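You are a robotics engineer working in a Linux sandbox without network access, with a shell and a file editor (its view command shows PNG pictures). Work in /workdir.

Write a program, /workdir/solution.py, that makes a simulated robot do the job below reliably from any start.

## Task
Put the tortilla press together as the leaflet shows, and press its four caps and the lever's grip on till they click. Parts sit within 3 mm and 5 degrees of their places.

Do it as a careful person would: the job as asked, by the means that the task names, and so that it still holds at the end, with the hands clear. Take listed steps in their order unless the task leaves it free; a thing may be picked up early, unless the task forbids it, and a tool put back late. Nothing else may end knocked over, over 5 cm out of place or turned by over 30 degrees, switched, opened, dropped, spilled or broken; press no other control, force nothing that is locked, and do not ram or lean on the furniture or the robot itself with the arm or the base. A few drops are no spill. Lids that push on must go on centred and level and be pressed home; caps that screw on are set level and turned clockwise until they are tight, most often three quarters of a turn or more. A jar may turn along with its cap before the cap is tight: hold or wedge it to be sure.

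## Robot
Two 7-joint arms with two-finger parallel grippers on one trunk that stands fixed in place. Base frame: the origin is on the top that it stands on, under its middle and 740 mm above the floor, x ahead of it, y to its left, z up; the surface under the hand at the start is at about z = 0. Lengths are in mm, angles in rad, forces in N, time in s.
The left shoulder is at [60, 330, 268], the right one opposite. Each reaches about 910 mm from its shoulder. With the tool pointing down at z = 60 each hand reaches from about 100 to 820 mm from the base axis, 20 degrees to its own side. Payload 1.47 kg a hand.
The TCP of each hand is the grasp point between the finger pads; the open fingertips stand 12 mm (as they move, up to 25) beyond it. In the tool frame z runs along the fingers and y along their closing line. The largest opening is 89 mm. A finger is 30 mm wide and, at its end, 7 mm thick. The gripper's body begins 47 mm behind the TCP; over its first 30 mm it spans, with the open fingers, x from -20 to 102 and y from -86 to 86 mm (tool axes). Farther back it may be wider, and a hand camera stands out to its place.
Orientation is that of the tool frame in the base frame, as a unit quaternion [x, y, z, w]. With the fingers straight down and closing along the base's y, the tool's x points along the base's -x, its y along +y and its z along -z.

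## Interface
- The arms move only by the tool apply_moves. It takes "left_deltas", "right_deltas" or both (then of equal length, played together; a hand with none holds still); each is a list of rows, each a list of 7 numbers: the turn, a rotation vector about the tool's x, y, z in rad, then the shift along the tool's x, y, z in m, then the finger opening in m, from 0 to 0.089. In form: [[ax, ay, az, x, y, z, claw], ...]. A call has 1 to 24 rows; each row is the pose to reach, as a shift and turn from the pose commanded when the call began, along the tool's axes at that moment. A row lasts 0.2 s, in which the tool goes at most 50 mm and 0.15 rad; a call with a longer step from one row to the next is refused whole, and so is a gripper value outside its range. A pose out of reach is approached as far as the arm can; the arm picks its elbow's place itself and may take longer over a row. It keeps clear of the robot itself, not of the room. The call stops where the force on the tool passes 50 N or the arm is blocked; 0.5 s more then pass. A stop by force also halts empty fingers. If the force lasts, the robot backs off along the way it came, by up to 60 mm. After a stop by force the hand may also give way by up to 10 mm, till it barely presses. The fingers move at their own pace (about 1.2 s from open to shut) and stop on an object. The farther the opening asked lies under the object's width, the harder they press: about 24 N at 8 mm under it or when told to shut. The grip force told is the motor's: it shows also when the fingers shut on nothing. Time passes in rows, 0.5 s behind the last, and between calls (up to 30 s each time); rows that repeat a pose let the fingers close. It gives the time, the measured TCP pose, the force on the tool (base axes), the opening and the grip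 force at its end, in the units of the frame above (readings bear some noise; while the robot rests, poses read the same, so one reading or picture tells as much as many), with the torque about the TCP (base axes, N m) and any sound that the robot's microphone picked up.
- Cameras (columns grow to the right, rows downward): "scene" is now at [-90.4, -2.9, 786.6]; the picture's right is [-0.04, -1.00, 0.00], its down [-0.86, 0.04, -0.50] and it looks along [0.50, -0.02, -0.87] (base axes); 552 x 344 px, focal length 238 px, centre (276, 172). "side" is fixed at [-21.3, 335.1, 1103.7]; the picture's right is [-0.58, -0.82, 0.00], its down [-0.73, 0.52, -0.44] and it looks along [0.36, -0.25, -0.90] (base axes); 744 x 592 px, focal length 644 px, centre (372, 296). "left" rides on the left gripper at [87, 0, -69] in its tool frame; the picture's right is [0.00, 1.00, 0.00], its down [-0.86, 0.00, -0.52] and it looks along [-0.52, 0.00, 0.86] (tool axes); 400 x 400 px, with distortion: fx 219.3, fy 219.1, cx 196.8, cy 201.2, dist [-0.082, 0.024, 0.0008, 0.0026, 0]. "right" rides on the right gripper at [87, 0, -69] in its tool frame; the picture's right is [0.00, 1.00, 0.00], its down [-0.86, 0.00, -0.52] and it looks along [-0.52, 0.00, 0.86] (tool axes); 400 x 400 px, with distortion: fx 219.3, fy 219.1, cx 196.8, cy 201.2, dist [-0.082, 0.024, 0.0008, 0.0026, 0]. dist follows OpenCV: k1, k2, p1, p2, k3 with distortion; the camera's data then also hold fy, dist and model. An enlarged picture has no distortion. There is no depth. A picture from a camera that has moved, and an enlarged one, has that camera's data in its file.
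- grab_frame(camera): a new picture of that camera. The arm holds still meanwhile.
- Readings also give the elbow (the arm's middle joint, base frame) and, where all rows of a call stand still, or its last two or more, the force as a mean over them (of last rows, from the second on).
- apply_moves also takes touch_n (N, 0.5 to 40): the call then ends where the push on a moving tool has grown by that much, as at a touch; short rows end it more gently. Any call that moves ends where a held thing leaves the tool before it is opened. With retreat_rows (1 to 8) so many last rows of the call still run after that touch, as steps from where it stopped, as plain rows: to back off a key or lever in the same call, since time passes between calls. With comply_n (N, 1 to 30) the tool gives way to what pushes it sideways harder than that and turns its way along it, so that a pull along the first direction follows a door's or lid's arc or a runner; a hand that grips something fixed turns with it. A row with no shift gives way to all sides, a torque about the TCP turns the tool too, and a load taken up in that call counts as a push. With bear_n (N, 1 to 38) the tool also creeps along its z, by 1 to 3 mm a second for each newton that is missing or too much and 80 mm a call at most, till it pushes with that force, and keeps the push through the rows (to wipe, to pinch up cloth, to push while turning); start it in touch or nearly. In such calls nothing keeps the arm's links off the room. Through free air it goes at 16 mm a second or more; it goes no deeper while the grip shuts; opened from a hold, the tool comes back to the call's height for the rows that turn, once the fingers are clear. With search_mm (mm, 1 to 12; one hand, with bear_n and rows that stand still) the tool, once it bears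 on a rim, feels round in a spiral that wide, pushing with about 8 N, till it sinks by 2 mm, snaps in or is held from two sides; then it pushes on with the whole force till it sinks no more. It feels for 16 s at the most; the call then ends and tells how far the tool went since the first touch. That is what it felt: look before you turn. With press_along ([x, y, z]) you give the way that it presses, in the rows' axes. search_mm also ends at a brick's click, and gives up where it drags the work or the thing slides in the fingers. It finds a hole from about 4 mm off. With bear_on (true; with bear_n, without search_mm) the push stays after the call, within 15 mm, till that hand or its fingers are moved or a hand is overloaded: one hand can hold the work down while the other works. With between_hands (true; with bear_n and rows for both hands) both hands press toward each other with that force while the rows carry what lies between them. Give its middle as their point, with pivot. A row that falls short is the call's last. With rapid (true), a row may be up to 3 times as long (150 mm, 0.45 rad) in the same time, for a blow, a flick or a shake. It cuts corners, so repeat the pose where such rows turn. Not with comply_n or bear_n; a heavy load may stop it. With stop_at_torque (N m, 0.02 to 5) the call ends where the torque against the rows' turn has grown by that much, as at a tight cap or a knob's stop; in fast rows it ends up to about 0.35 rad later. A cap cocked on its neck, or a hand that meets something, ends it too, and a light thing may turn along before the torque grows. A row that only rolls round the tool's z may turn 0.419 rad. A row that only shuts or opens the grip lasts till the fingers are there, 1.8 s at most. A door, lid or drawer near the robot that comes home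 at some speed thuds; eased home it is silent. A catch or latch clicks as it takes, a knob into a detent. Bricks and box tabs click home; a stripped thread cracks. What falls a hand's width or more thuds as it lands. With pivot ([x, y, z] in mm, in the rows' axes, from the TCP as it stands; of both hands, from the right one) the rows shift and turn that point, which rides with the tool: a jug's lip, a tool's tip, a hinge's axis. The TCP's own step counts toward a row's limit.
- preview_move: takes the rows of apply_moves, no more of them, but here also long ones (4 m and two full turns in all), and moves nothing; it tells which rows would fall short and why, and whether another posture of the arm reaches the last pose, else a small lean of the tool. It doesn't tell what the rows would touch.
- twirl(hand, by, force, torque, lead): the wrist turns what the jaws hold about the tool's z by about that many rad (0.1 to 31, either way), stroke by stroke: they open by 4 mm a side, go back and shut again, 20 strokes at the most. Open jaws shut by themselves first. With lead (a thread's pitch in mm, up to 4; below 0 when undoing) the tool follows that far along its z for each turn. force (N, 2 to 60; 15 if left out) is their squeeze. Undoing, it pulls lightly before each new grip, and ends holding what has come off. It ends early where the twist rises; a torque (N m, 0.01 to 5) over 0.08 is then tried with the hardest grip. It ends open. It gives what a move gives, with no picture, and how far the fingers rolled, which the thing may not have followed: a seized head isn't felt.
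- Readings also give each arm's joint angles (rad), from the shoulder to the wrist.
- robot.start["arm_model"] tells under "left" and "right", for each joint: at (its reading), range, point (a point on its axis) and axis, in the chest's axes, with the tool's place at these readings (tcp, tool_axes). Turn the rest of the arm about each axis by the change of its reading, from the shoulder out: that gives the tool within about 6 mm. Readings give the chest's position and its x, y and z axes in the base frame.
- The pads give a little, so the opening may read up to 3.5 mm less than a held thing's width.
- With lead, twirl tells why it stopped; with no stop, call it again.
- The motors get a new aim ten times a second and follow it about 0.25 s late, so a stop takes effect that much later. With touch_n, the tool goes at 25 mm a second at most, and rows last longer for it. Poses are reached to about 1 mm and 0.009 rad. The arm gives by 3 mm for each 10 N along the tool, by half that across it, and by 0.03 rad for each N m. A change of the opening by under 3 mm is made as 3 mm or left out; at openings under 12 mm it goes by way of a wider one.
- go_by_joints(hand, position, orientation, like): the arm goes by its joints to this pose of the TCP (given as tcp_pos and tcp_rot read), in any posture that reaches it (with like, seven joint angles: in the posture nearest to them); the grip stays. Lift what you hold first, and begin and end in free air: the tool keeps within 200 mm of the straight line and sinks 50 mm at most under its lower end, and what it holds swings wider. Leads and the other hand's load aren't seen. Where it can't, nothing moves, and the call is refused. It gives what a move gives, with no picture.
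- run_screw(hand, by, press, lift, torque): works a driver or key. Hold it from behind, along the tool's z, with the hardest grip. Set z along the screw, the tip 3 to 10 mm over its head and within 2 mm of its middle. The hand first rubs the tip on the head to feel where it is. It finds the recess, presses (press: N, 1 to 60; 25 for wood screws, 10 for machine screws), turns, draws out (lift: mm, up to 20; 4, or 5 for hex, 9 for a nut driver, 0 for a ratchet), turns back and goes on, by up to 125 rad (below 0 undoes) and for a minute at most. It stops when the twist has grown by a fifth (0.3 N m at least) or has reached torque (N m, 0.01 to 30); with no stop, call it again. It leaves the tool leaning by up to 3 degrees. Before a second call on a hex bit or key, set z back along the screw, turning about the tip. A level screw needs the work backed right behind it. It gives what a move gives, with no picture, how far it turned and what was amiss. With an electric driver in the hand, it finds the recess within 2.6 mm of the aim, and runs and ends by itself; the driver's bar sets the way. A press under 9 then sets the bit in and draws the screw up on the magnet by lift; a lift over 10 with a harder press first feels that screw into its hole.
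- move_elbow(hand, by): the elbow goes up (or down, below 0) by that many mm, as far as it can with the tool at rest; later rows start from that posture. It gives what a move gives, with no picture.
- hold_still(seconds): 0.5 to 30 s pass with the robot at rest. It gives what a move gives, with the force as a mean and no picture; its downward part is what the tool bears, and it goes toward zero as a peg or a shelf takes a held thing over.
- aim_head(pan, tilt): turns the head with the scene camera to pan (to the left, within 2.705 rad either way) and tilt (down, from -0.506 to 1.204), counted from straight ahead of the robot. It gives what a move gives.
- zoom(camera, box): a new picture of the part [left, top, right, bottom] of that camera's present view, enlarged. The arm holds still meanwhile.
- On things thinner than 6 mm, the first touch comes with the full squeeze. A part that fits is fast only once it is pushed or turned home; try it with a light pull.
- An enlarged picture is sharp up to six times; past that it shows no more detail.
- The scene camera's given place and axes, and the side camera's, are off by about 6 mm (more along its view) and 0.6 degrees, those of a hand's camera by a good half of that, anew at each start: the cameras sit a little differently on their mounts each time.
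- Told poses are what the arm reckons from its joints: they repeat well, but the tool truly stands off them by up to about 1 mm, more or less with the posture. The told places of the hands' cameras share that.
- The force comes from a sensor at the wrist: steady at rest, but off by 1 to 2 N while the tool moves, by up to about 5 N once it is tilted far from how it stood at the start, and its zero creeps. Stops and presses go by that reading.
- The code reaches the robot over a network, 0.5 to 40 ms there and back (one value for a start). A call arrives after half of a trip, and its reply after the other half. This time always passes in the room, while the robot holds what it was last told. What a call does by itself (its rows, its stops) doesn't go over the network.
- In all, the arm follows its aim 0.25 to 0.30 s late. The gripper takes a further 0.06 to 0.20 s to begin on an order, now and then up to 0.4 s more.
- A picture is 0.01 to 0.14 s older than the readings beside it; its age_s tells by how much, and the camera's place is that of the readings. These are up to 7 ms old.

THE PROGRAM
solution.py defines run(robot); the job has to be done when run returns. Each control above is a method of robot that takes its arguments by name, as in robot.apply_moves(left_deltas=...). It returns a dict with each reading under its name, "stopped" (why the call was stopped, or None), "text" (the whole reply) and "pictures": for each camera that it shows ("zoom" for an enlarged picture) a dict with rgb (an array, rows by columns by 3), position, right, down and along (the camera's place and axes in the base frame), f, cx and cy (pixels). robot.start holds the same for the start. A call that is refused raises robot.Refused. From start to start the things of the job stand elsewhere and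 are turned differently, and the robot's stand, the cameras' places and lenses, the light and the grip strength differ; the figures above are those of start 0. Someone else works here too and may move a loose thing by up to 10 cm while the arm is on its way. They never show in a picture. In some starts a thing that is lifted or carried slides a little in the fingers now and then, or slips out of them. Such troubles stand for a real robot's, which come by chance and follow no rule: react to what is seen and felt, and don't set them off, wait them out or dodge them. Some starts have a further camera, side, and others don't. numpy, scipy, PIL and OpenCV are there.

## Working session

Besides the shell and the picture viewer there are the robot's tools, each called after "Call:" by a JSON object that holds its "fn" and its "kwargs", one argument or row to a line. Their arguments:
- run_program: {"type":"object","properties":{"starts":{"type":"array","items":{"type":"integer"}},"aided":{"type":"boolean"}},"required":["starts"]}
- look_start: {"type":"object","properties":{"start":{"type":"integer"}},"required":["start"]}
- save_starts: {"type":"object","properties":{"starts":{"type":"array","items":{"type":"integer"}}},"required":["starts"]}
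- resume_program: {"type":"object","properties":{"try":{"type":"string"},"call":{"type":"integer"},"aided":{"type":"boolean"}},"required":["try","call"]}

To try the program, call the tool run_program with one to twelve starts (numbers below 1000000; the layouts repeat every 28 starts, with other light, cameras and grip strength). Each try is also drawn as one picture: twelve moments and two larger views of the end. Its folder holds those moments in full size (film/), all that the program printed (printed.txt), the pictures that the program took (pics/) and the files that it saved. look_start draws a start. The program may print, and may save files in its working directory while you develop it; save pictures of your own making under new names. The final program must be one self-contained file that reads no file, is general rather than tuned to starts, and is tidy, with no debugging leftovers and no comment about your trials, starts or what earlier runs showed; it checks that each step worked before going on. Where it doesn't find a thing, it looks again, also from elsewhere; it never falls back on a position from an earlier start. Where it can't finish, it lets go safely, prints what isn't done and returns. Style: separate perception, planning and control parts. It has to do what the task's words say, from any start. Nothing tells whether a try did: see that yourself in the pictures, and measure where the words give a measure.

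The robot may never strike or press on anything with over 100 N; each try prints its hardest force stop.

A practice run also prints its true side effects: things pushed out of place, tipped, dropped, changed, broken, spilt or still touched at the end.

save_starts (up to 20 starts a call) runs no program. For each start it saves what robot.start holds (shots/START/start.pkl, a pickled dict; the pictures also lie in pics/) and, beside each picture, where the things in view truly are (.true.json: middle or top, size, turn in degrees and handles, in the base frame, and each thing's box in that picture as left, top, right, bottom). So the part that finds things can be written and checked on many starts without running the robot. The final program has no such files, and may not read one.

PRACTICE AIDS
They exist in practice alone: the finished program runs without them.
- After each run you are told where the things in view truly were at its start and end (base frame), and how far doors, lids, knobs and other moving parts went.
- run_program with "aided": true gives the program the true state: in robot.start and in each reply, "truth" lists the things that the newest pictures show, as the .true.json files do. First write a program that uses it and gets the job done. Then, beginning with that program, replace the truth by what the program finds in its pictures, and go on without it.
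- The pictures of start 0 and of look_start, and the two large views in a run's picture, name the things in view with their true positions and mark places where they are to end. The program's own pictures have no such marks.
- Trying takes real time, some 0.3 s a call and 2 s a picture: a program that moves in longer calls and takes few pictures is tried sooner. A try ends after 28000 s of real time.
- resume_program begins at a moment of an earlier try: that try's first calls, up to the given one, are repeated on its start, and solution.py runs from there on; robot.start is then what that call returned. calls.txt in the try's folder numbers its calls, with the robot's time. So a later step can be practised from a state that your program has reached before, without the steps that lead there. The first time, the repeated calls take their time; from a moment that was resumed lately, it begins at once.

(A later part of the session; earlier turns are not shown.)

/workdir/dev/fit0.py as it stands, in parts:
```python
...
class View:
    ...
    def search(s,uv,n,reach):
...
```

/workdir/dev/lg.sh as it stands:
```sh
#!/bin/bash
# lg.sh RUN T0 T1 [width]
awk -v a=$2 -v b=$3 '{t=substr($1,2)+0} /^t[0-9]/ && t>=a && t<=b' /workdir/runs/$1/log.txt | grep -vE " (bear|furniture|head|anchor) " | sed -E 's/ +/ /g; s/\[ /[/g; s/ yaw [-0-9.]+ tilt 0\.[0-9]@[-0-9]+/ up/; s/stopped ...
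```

```bash
cd /workdir && python - <<'E'
import glob,re,collections
n=0;tot=collections.Counter();st=0
for f in sorted(glob.glob('runs/0[23][0-9]_*/log.txt')):
    if int(f[5:8]) not in (22,23,29,36,37): continue
    n+=1; k=None; ev=[]
    for l in open(f):
        m=re.search(r' plan (\w+) c',l)
        if m: k=m[1]
        m=re.search(r'  ! (\w+) (.*)',l)
        if m and re.search('left|slip|held',m[2]): ev.append((k,m[1][:2]))
    if ev: st+=1
    tot.update(ev)
print(n,st,sorted(tot.items()))
E
grep -h "  ! " runs/037_*/log.txt | sed -E 's/^t[0-9]+ c[0-9]+ v[0-9]+//' | cut -c1-110 | sort | uniq -c | sort -rn | head -6; bash dev/lg.sh 042_start201 1250 1800 125 | grep -vE "spot|follow|STEP" | sed 's/\.[0-9] / /g' | head -42
```

```text
40 19 [(('block', 'ap'), 3), (('cap', 'ap'), 12), (('cap', 'go'), 5), (('grip', 'ap'), 3), (('grip', 'go'), 6), (('leaf', 'ap'), 5), (('leaf', 'go'), 2), (('lever', 'ap'), 2), (('pin', 'ap'), 6), (('pin', 'go'), 1)]
     40    ! apply_moves None {'heard': 'snap'}
      2    ! apply_moves stopped in row 5 (left hand): the held thing left the tool; the commanded pose is now the mea
      2    ! apply_moves stopped in row 4 (right hand): the held thing left the tool; the commanded pose is now the me
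      1    ! go_by_joints stopped (right hand): the held thing left the tool; the commanded pose is now the measured o
      1    ! go_by_joints stopped (left hand): the held thing left the tool; the commanded pose is now the measured on
      1    ! apply_moves stopped in row 5 (right hand): the held thing left the tool; the commanded pose is now the me
t1251 c773 v131 DROPPED block from [370. -139. 137.] v 130 [([377.0, -266.0, 46.0], 97)]
t1251 c773 v131 SETBACK dropped
t1260 c784 v131 large [lever c[372 -320 36.3] up sh 0.61 sc 305]
t1274 c791 v133 examine [grip c[315 -398 30.5] up sh 0.87 sc 152]
t1285 c797 v135 examine [block c[370 -114 61.4] yaw 91 tilt 8.4@6 sh 0.70 sc 97]
t1285 c797 v135 check [leaf c[370 -108 64.9] up sh 0.61 sc 362] 2.38 -11.68 8.38 True [-2 -0 -11.7]
t1285 c797 v135 slow plan 10.20
t1285 c797 v135 plan None None False
t1285 c797 v135 SETBACK there is no way to take the block
t1302 c806 v135 large [lever c[372 -320 36.3] up sh 0.61 sc 309]
t1316 c812 v137 examine [grip c[315 -398 30.1] up sh 0.88 sc 158]
t1326 c818 v139 examine [block c[373 -118 65.9] yaw 90 tilt 3.0@-118 sh 0.78 sc 167]
t1326 c818 v139 check [leaf c[370 -108. 65.1] up sh 0.70 sc 628] 2.90 -7.40 3.20 True [1 2 -7.4]
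t1326 c818 v139 slow plan 10.30
t1326 c818 v139 plan None None False
t1326 c818 v139 SETBACK there is no way to take the block
t1344 c827 v139 large [lever c[372 -320 36.3] up sh 0.61 sc 306]
t1357 c833 v141 examine [grip c[315 -398 30.1] up sh 0.88 sc 158]
t1367 c839 v143 examine [block c[371 -120 59.2] yaw 92 tilt 9.6@72 sh 0.52 sc 38]
t1367 c839 v143 check [leaf c[370 -107 65.2] up sh 0.70 sc 685] 3.30 -14.23 9.68 True [3 0 -14.2]
t1367 c839 v143 plan None None False
t1367 c839 v143 SETBACK there is no way to take the block
t1384 c848 v143 large [lever c[372 -320 36.3] up sh 0.61 sc 311]
t1398 c854 v145 examine [grip c[315 -398 30.3] up sh 0.88 sc 157]
t1408 c860 v147 examine [block c[370 -110 88.7] yaw 89 tilt 19.1@-75 sh 0.61 sc 130]
t1408 c860 v147 check [leaf c[370 -108 65. ] up sh 0.62 sc 459] 7.00 15.53 19.33 True [-7. -0 15.5]
t1408 c860 v147 plan block c[370 -110 88.7] yaw 89 tilt 19.1@-75 cost 1 right pick [372 -119. 115.1] lean 19 place 
t1414 c865 v148 before pick [block c[374 -110 88.7] yaw 89 tilt 19.1@-75 sh 0.27 sc -34] [4 -0 -0. ]
t1414 c865 v148 SETBACK the block has moved
t1419 c875 v148 large [lever c[372 -320 36.3] up sh 0.62 sc 320]
t1433 c882 v150 examine [grip c[315 -398 30.1] up sh 0.87 sc 153]
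t1442 c888 v152 examine [block c[372 -117 71.1] yaw 90 tilt 3.0@-120 sh 0.51 sc 50]
t1442 c888 v152 check [leaf c[371 -107 65.6] up sh 0.64 sc 476] 0.72 -2.79 3.30 True [0 0 -2.8]
t1453 c894 v154 examine [lever c[368 -319 37. ] up sh 0.60 sc 485]
t1453 c894 v154 plan lever c[368 -319 37. ] up cost -0 right pick [373 -319 48.3] lean 0 place [371 -114 113. ]
t1462 c901 v155 before pick [lever c[368 -318 37.1] up sh 0.57 sc 120] [-0 0 0.1]
t1467 c904 v155 picked 38.10 [-0 0 12.7][0 -0 -0.1]
t1467 c904 v155 SETBACK the fingers did not get hold of the lever
t1473 c915 v155 large [lever c[372 -320 36.3] up sh 0.61 sc 299]
t1506 c926 v157 examine [lever c[368 -320 36.8] up sh 0.46 sc 116]
t1506 c926 v157 examine aslant [lever c[368 -320 36.7] up sh 0.46 sc 123]
t1506 c926 v157 plan lever c[368 -320 36.7] up cost 3 left pick [367 -320 51.2] lean 15 place [371 -108 116.1] 
```

```bash
cd /workdir; ls; wc -l src/*.py
```

```text
dev
pics
runs
shots
solution.py
src
src_ctx2
src_ctx3
src_ctx4
src_ctx5
src_ctx6
src_ctx7a
src_ctx7b
src_ctx8a
src_ctx8b
src_ctx8c
src_ctx9a
src_ctx9b
start0
   324 src/1_geometry.py
   475 src/2_perception.py
   582 src/3_planning.py
   227 src/4_control.py
   259 src/5_scout.py
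   399 src/6_job.py
  2266 total
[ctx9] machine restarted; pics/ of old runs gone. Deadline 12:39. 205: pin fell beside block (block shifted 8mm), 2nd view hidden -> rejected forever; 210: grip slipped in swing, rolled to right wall
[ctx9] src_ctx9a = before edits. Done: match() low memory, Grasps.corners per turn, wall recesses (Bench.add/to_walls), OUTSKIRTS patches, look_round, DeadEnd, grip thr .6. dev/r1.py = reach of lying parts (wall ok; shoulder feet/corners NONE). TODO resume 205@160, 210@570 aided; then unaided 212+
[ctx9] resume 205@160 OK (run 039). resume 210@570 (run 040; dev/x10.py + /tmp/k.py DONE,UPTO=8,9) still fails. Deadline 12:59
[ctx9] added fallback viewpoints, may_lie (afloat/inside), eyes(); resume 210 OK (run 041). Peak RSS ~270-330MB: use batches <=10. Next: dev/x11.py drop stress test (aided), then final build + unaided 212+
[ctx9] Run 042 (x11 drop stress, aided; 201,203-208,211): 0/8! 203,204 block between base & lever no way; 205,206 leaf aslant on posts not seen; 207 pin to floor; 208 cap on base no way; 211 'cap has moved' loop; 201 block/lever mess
```

```bash
cd /workdir; cat src/1_geometry.py
```

```text
"""Puts the tortilla press together as its leaflet shows.

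Sections: geometry, perception, planning, control and the job itself.
Lengths are in mm, angles in rad, forces in N; poses are 4 x 4 matrices in the base frame.
"""
import collections
import contextlib
import copy
import functools
import itertools
import types

import cv2
import numpy as np
from scipy.linalg import block_diag
from scipy.spatial.transform import Rotation

# ======================================================================================
# Geometry: poses, solids and the shapes of the parts
# ======================================================================================

X, Y, Z = np.eye(3)
ORIGIN = np.zeros(3)
rad = np.radians
norm = np.linalg.norm


def rot(vector):
    return cv2.Rodrigues(np.asarray(vector, float))[0]


def rotvec(matrix):
    return Rotation.from_matrix(matrix).as_rotvec()


def unit(vector):
    return vector / norm(vector, axis=-1, keepdims=True)


def angle(a, b):
    return float(np.arccos(np.clip(unit(a) @ unit(b), -1, 1)))


def heading(yaw):
    return np.array([np.cos(yaw), np.sin(yaw), 0.0])


def circle(count):
    return np.arange(count) * 2 * np.pi / count


def pose(position=ORIGIN, rotation=np.eye(3)):
    result = np.eye(4)
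    result[:3, :3], result[:3, 3] = rotation, position
    return result


def level(position, yaw=0.0):
    return pose(position, rot(Z * yaw))


def inverse(frame):
    return pose(-frame[:3, :3].T @ frame[:3, 3], frame[:3, :3].T)


def carry(frame, points):
    """Points given in the frame, told in the frame's parent."""
    return np.asarray(points) @ frame[:3, :3].T + frame[:3, 3]


def shifted(frame, shift):
    return pose(frame[:3, 3] + shift, frame[:3, :3])


def turned(frame, turn, pivot):
    rotation = rot(turn)
    return pose(pivot + rotation @ (frame[:3, 3] - pivot), rotation @ frame[:3, :3])


def between(start, end, share):
    turn = rotvec(end[:3, :3] @ start[:3, :3].T)
    return pose(start[:3, 3] + share * (end[:3, 3] - start[:3, 3]), rot(share * turn) @ start[:3, :3])


def swing(a, b):
    """The shortest turn that takes direction a to direction b."""
    axis = np.cross(a, b)
    if norm(axis) < 1e-9:
        axis = np.cross(a, X if abs(a[0]) < 0.9 else Y)
    return unit(axis) * angle(a, b)


def pointing_down(yaw=0.0, pitch=0.0):
    """A tool orientation; its camera looks toward yaw, and pitch leans the tool that way."""
    return rot(Z * yaw) @ rot(Y * pitch) @ np.diag([-1.0, 1.0, -1.0])


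def spread(low, high, step):
    count = max(1, int(round((high - low) / step)))
    return low + (np.arange(count) + 0.5) * (high - low) / count


def slab_span(low, high, start, rays):
    rays = np.where(np.abs(rays) < 1e-9, 1e-9, rays)
    a, b = (low - start) / rays, (high - start) / rays
    return np.minimum(a, b), np.maximum(a, b)


def signed_distance(excess):
    return norm(np.maximum(excess, 0), axis=1) + np.minimum(excess.max(1), 0)


class Box:
    """A cuboid, given by its ranges along x, y and z."""

    def __init__(self, *ranges):
        self.low, self.high = np.sort(np.array(ranges, float), axis=1).T

    def distance(self, points):
        return signed_distance(np.maximum(self.low - points, points - self.high))

    def span(self, eye, rays, margin):
        """Where rays from the eye enter and leave the solid, in units of their length."""
        enter, leave = slab_span(self.low - margin, self.high + margin, eye, rays)
        return enter.max(1), leave.min(1)

    def surface(self, step):
        ticks = [np.linspace(a, b, 1 + int(np.ceil((b - a) / step))) for a, b in zip(self.low, self.high)]
        points = np.array(list(itertools.product(*ticks)))
        return points[self.distance(points) > -1e-6]

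    def edges(self, eye, step):
        """Points on the edges that face the eye, and the edges' directions there."""
        sides = np.array([self.low, self.high])
        facing = np.array([eye < self.low, eye > self.high])
        for along, a, b in itertools.product(range(3), (0, 1), (0, 1)):
            i, j = (along + 1) % 3, (along + 2) % 3
            if facing[a, i] or facing[b, j]:
                ticks = spread(self.low[along], self.high[along], step)
                points = np.empty((len(ticks), 3))
                points[:, along], points[:, i], points[:, j] = ticks, sides[a, i], sides[b, j]
                yield points, np.broadcast_to(np.eye(3)[along], points.shape)


class Lathe:
    """A convex body of revolution. Its profile lists (radius, height) from the bottom up;
    the rings named in soft are rounded and show only in outline."""

    def __init__(self, profile, at=ORIGIN, axis=Z, soft=()):
        self.radii, self.heights = np.array(profile, float).T
        self.radius, self.soft = self.radii.max(), soft
        self.frame = pose(at, rot(swing(Z, axis)))
        self.into = inverse(self.frame)
        corners = carry(self.frame, [[-self.radius, -self.radius, self.heights[0]],
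                                     [self.radius, self.radius, self.heights[-1]]])
        self.low, self.high = corners.min(0), corners.max(0)

    def distance(self, points):
        x, y, z = carry(self.into, points).T
        along = np.maximum(self.heights[0] - z, z - self.heights[-1])
        return signed_distance(np.c_[np.hypot(x, y) - self.radius, along])

    def span(self, eye, rays, margin):
        eye, rays = carry(self.into, eye), rays @ self.frame[:3, :3]
        if self.heights[-1] - self.heights[0] < 1e-6:
            return np.ones(len(rays)), np.zeros(len(rays))
        a, b = (rays[:, :2] ** 2).sum(1) + 1e-12, rays[:, :2] @ eye[:2]
        square = b * b - a * (eye[:2] @ eye[:2] - (self.radius + margin) ** 2)
        root = np.sqrt(np.maximum(square, 0))
        enter, leave = slab_span(self.heights[0] - margin, self.heights[-1] + margin, eye[2], rays[:, 2])
        return np.maximum(enter, (-b - root) / a), np.where(square > 0, np.minimum(leave, (root - b) / a), -1)

    def surface(self, step):
        low, high = self.heights[0], self.heights[-1]
        turns = circle(max(12, int(2 * np.pi * self.radius / step)))
        return carry(self.frame, [heading(turn) * self.radius + Z * height for turn in turns
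                                  for height in np.linspace(low, high, 1 + int(np.ceil((high - low) / step)))])

    def edges(self, eye, step):
        for points, directions in self.own_edges(carry(self.into, eye), step):
            yield carry(self.frame, points), directions @ self.frame[:3, :3].T

    def own_edges(self, eye, step):
        radii, heights = self.radii, self.heights
        wider, higher = np.diff(radii), np.diff(heights)
        limit = higher * radii[:-1] + wider * (eye[2] - heights[:-1])
        turns = circle(max(12, int(2 * np.pi * self.radius / step)))
        outward = np.c_[np.cos(turns), np.sin(turns), 0 * turns]
        facing = np.pad(higher[:, None] * (outward @ eye) > limit[:, None], ((1, 1), (0, 0)))
        for ring in np.flatnonzero(radii):
            below, above = facing[ring], facing[ring + 1]
            seen = outward[below != above if ring in self.soft else below | above]
            yield seen * radii[ring] + Z * heights[ring], np.c_[-seen[:, 1], seen[:, 0], seen[:, 2]]
        for band in np.flatnonzero(higher > 2):
            cosine = limit[band] / (higher[band] * np.hypot(*eye[:2]) + 1e-9)
            for side in (-1, 1) if abs(cosine) < 1 else ():
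                out = heading(np.arctan2(eye[1], eye[0]) + side * np.arccos(cosine))
                line = out * wider[band] + Z * higher[band]
                points = out * radii[band] + Z * heights[band] + spread(0, 1, step / norm(line))[:, None] * line
                yield points, np.broadcast_to(unit(line), points.shape)


def rod(radius, low, high, chamfer=0.0, **placing):
    top = [(radius, high - chamfer), (radius - chamfer, high)] if chamfer else [(radius, high)]
    return Lathe([(0, low), (radius, low), *top, (0, high)], soft=(2,) if chamfer else (), **placing)


def bore(radius, at=ORIGIN, axis=Z):
    """The rim of a hole that opens toward axis."""
    return Lathe([(radius, 0), (0, 0)], at, axis)


class Shape:
    """A rigid body made of solids."""

    def __init__(self, *solids):
        self.solids = solids
        self.low = np.min([solid.low for solid in solids], axis=0)
        self.high = np.max([solid.high for solid in solids], axis=0)
        self.bounds = Box(*zip(self.low, self.high))
        self.centre, self.radius = (self.low + self.high) / 2, norm(self.high - self.low) / 2

    def surface(self):
        return np.vstack([solid.surface(max(4.0, self.radius / 12)) for solid in self.solids])


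def blocked(solid, eye, points, margin):
    enter, leave = solid.span(eye, points - eye, margin)
    return (enter < leave) & (enter < 1) & (leave > 0)


class Thing:
    """A shape at a pose."""

    def __init__(self, kind, frame, shape=None):
        self.kind, self.pose, self.shape = kind, frame, shape or SHAPES[kind]

    def at(self, frame):
        return Thing(self.kind, frame, self.shape)

    @property
    def centre(self):
        return carry(self.pose, self.shape.centre)

    @property
    def axis(self):
        return self.pose[:3, 2]

    @property
    def surface(self):
        return carry(self.pose, self.shape.surface)

    def distance(self, points, within=40.0):
        """Signed distances of the points; those over `within` may come out too small."""
        own = carry(inverse(self.pose), points)
        result = self.shape.bounds.distance(own)
        near = result < within
        if near.any():
            result[near] = np.min([solid.distance(own[near]) for solid in self.shape.solids], axis=0)
        return result

    def hides(self, eye, points, margin=-0.2):
        into = inverse(self.pose)
        eye, points = carry(into, eye), carry(into, points)
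        if not blocked(self.shape.bounds, eye, points, margin).any():
            return np.zeros(len(points), bool)
        return np.any([blocked(solid, eye, points, margin) for solid in self.shape.solids], axis=0)


# Places on the base, whose origin lies under the middle of its plate, x toward the tall posts.
SHORT_POSTS = [np.array([-103.0, y, 66.0]) for y in (40, -40)]
TALL_POSTS = [np.array([110.0, y, 98.0]) for y in (30, -30)]
PIN_HOLE = np.array([85.0, 0.0, 30.0])
LEVER_PEG = np.array([-230.0, 0.0, 14.0])
BOARD_TOP = 12.0

SHAPES = {
    "base": Shape(Box((-130, 135), (-85, 85), (3, 30)), Lathe([(0, 30), (72, 30), (71.1, 42), (0, 42)]),
                  bore(4.5, PIN_HOLE),
                  *[rod(12, 30, top[2], 1.4, at=top * [1, 1, 0]) for top in SHORT_POSTS + TALL_POSTS]),
    "leaf": Shape(rod(71.8, 1, 5.3), Box((-109.9, -60.2), (-26.2, 26.2), (0, 8)), Box((70, 92.2), (-9.8, 9.8), (1, 6)),
                  rod(3.5, -50.3, 50.3, at=(-103, 0, 4), axis=Y),
                  *[Box((-44.5, 44.5), (12.3 * side, 15.6 * side), (5.3, 17.6)) for side in (-1, 1)],
                  *[Box((41.3 * side, 44.5 * side), (-12.3, 12.3), (5.3, 17.6)) for side in (-1, 1)]),
    "lever": Shape(Box((-244.7, 8.8), (-10.65, 10.65), (0.7, 13)), Box((-6.7, 6.7), (-16.1, 16.1), (0.7, 13)),
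                   rod(3.5, -41, 41, at=(0, 0, 7), axis=Y), rod(3.9, 13, 31.5, 1, at=LEVER_PEG * [1, 1, 0])),
    "block": Shape(Box((-39.8, 39.8), (-10.8, 10.8), (-10.8, 10.8))),
    "pin": Shape(Lathe([(0, 0), (3, 0), (4, 1.5), (4, 13)]), rod(8, 13, 27, 1)),
    "cap": Shape(Lathe([(0, 0), (15.5, 0), (15.5, 12.4), (13, 14), (0, 14)], soft=(3,)), bore(13.35, axis=-Z)),
    "grip": Shape(Lathe([(0, 0), (13.7, 0), (16, 3), (16, 30), (14.1, 34), (11, 36), (0, 36)], soft=(2, 3, 4, 5)),
                  bore(5.1, axis=-Z)),
    "board": Shape(Box((-160, 160), (-300, 300), (0, BOARD_TOP))),
    "stands": Shape(Box((-130, -100), (-298, -268), (BOARD_TOP, 28)),
                    *[Box((x - 3.5, x + 3.5), (-230, -194), (BOARD_TOP, 20)) for x in (-50, 100)]),
    "leaflet": Shape(Box((0, 1), (-210, 210), (0, 306))),
    "hand": Shape(Box((-27, 27), (-52, 52), (-90, -49)), Box((-37, 37), (-52, 52), (-150, -90)),
                  Box((78, 112), (-13, 13), (-101, -67)), Box((37, 85), (-6, 6), (-130, -90)),
                  Box((-57, -32), (-15, 15), (-124, -84))),
}
LEAFLET_LEAN = rad(30)
ROUND, SMALL, LARGE = ("pin", "cap", "grip"), ("block", "cap", "pin", "grip"), ("leaf", "lever")


def fingertip(opening):
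    """How far the fingertips stand beyond the TCP."""
    return float(np.interp(opening, (0, 20, 40, 60, 89), (25, 25, 23.5, 20.5, 12)))


@functools.lru_cache(maxsize=None)
def finger_shape(opening):
    """The fingers and their links in the tool frame, for a whole number of mm of opening."""
    tip, inner = fingertip(opening), opening / 2
    elbow = np.interp(opening, (0, 20, 40, 60, 89), (52, 62, 71, 78, 87))
    return Shape(*[solid for side in (-1, 1) for solid in (
        Box((-15, 15), side * (inner + np.array([0, 7])), (tip - 40, tip)),
        Box((-8.5, 8.5), side * (inner + np.array([7, 14])), (tip - 45, tip - 9)),
        Box((-14, 14), side * np.array([min(inner, 22) + 4, inner + 18]), (-60, tip - 42)),
        Box((-7, 7), side * np.array([inner + 18, inner + 34]), (-70, tip - 52)),
        Box((-7, 7), side * np.array([inner + 30, elbow]), (-90, tip - 63)))])


def fingers(tool, opening):
    return Thing("fingers", tool, finger_shape(int(round(opening))))
```

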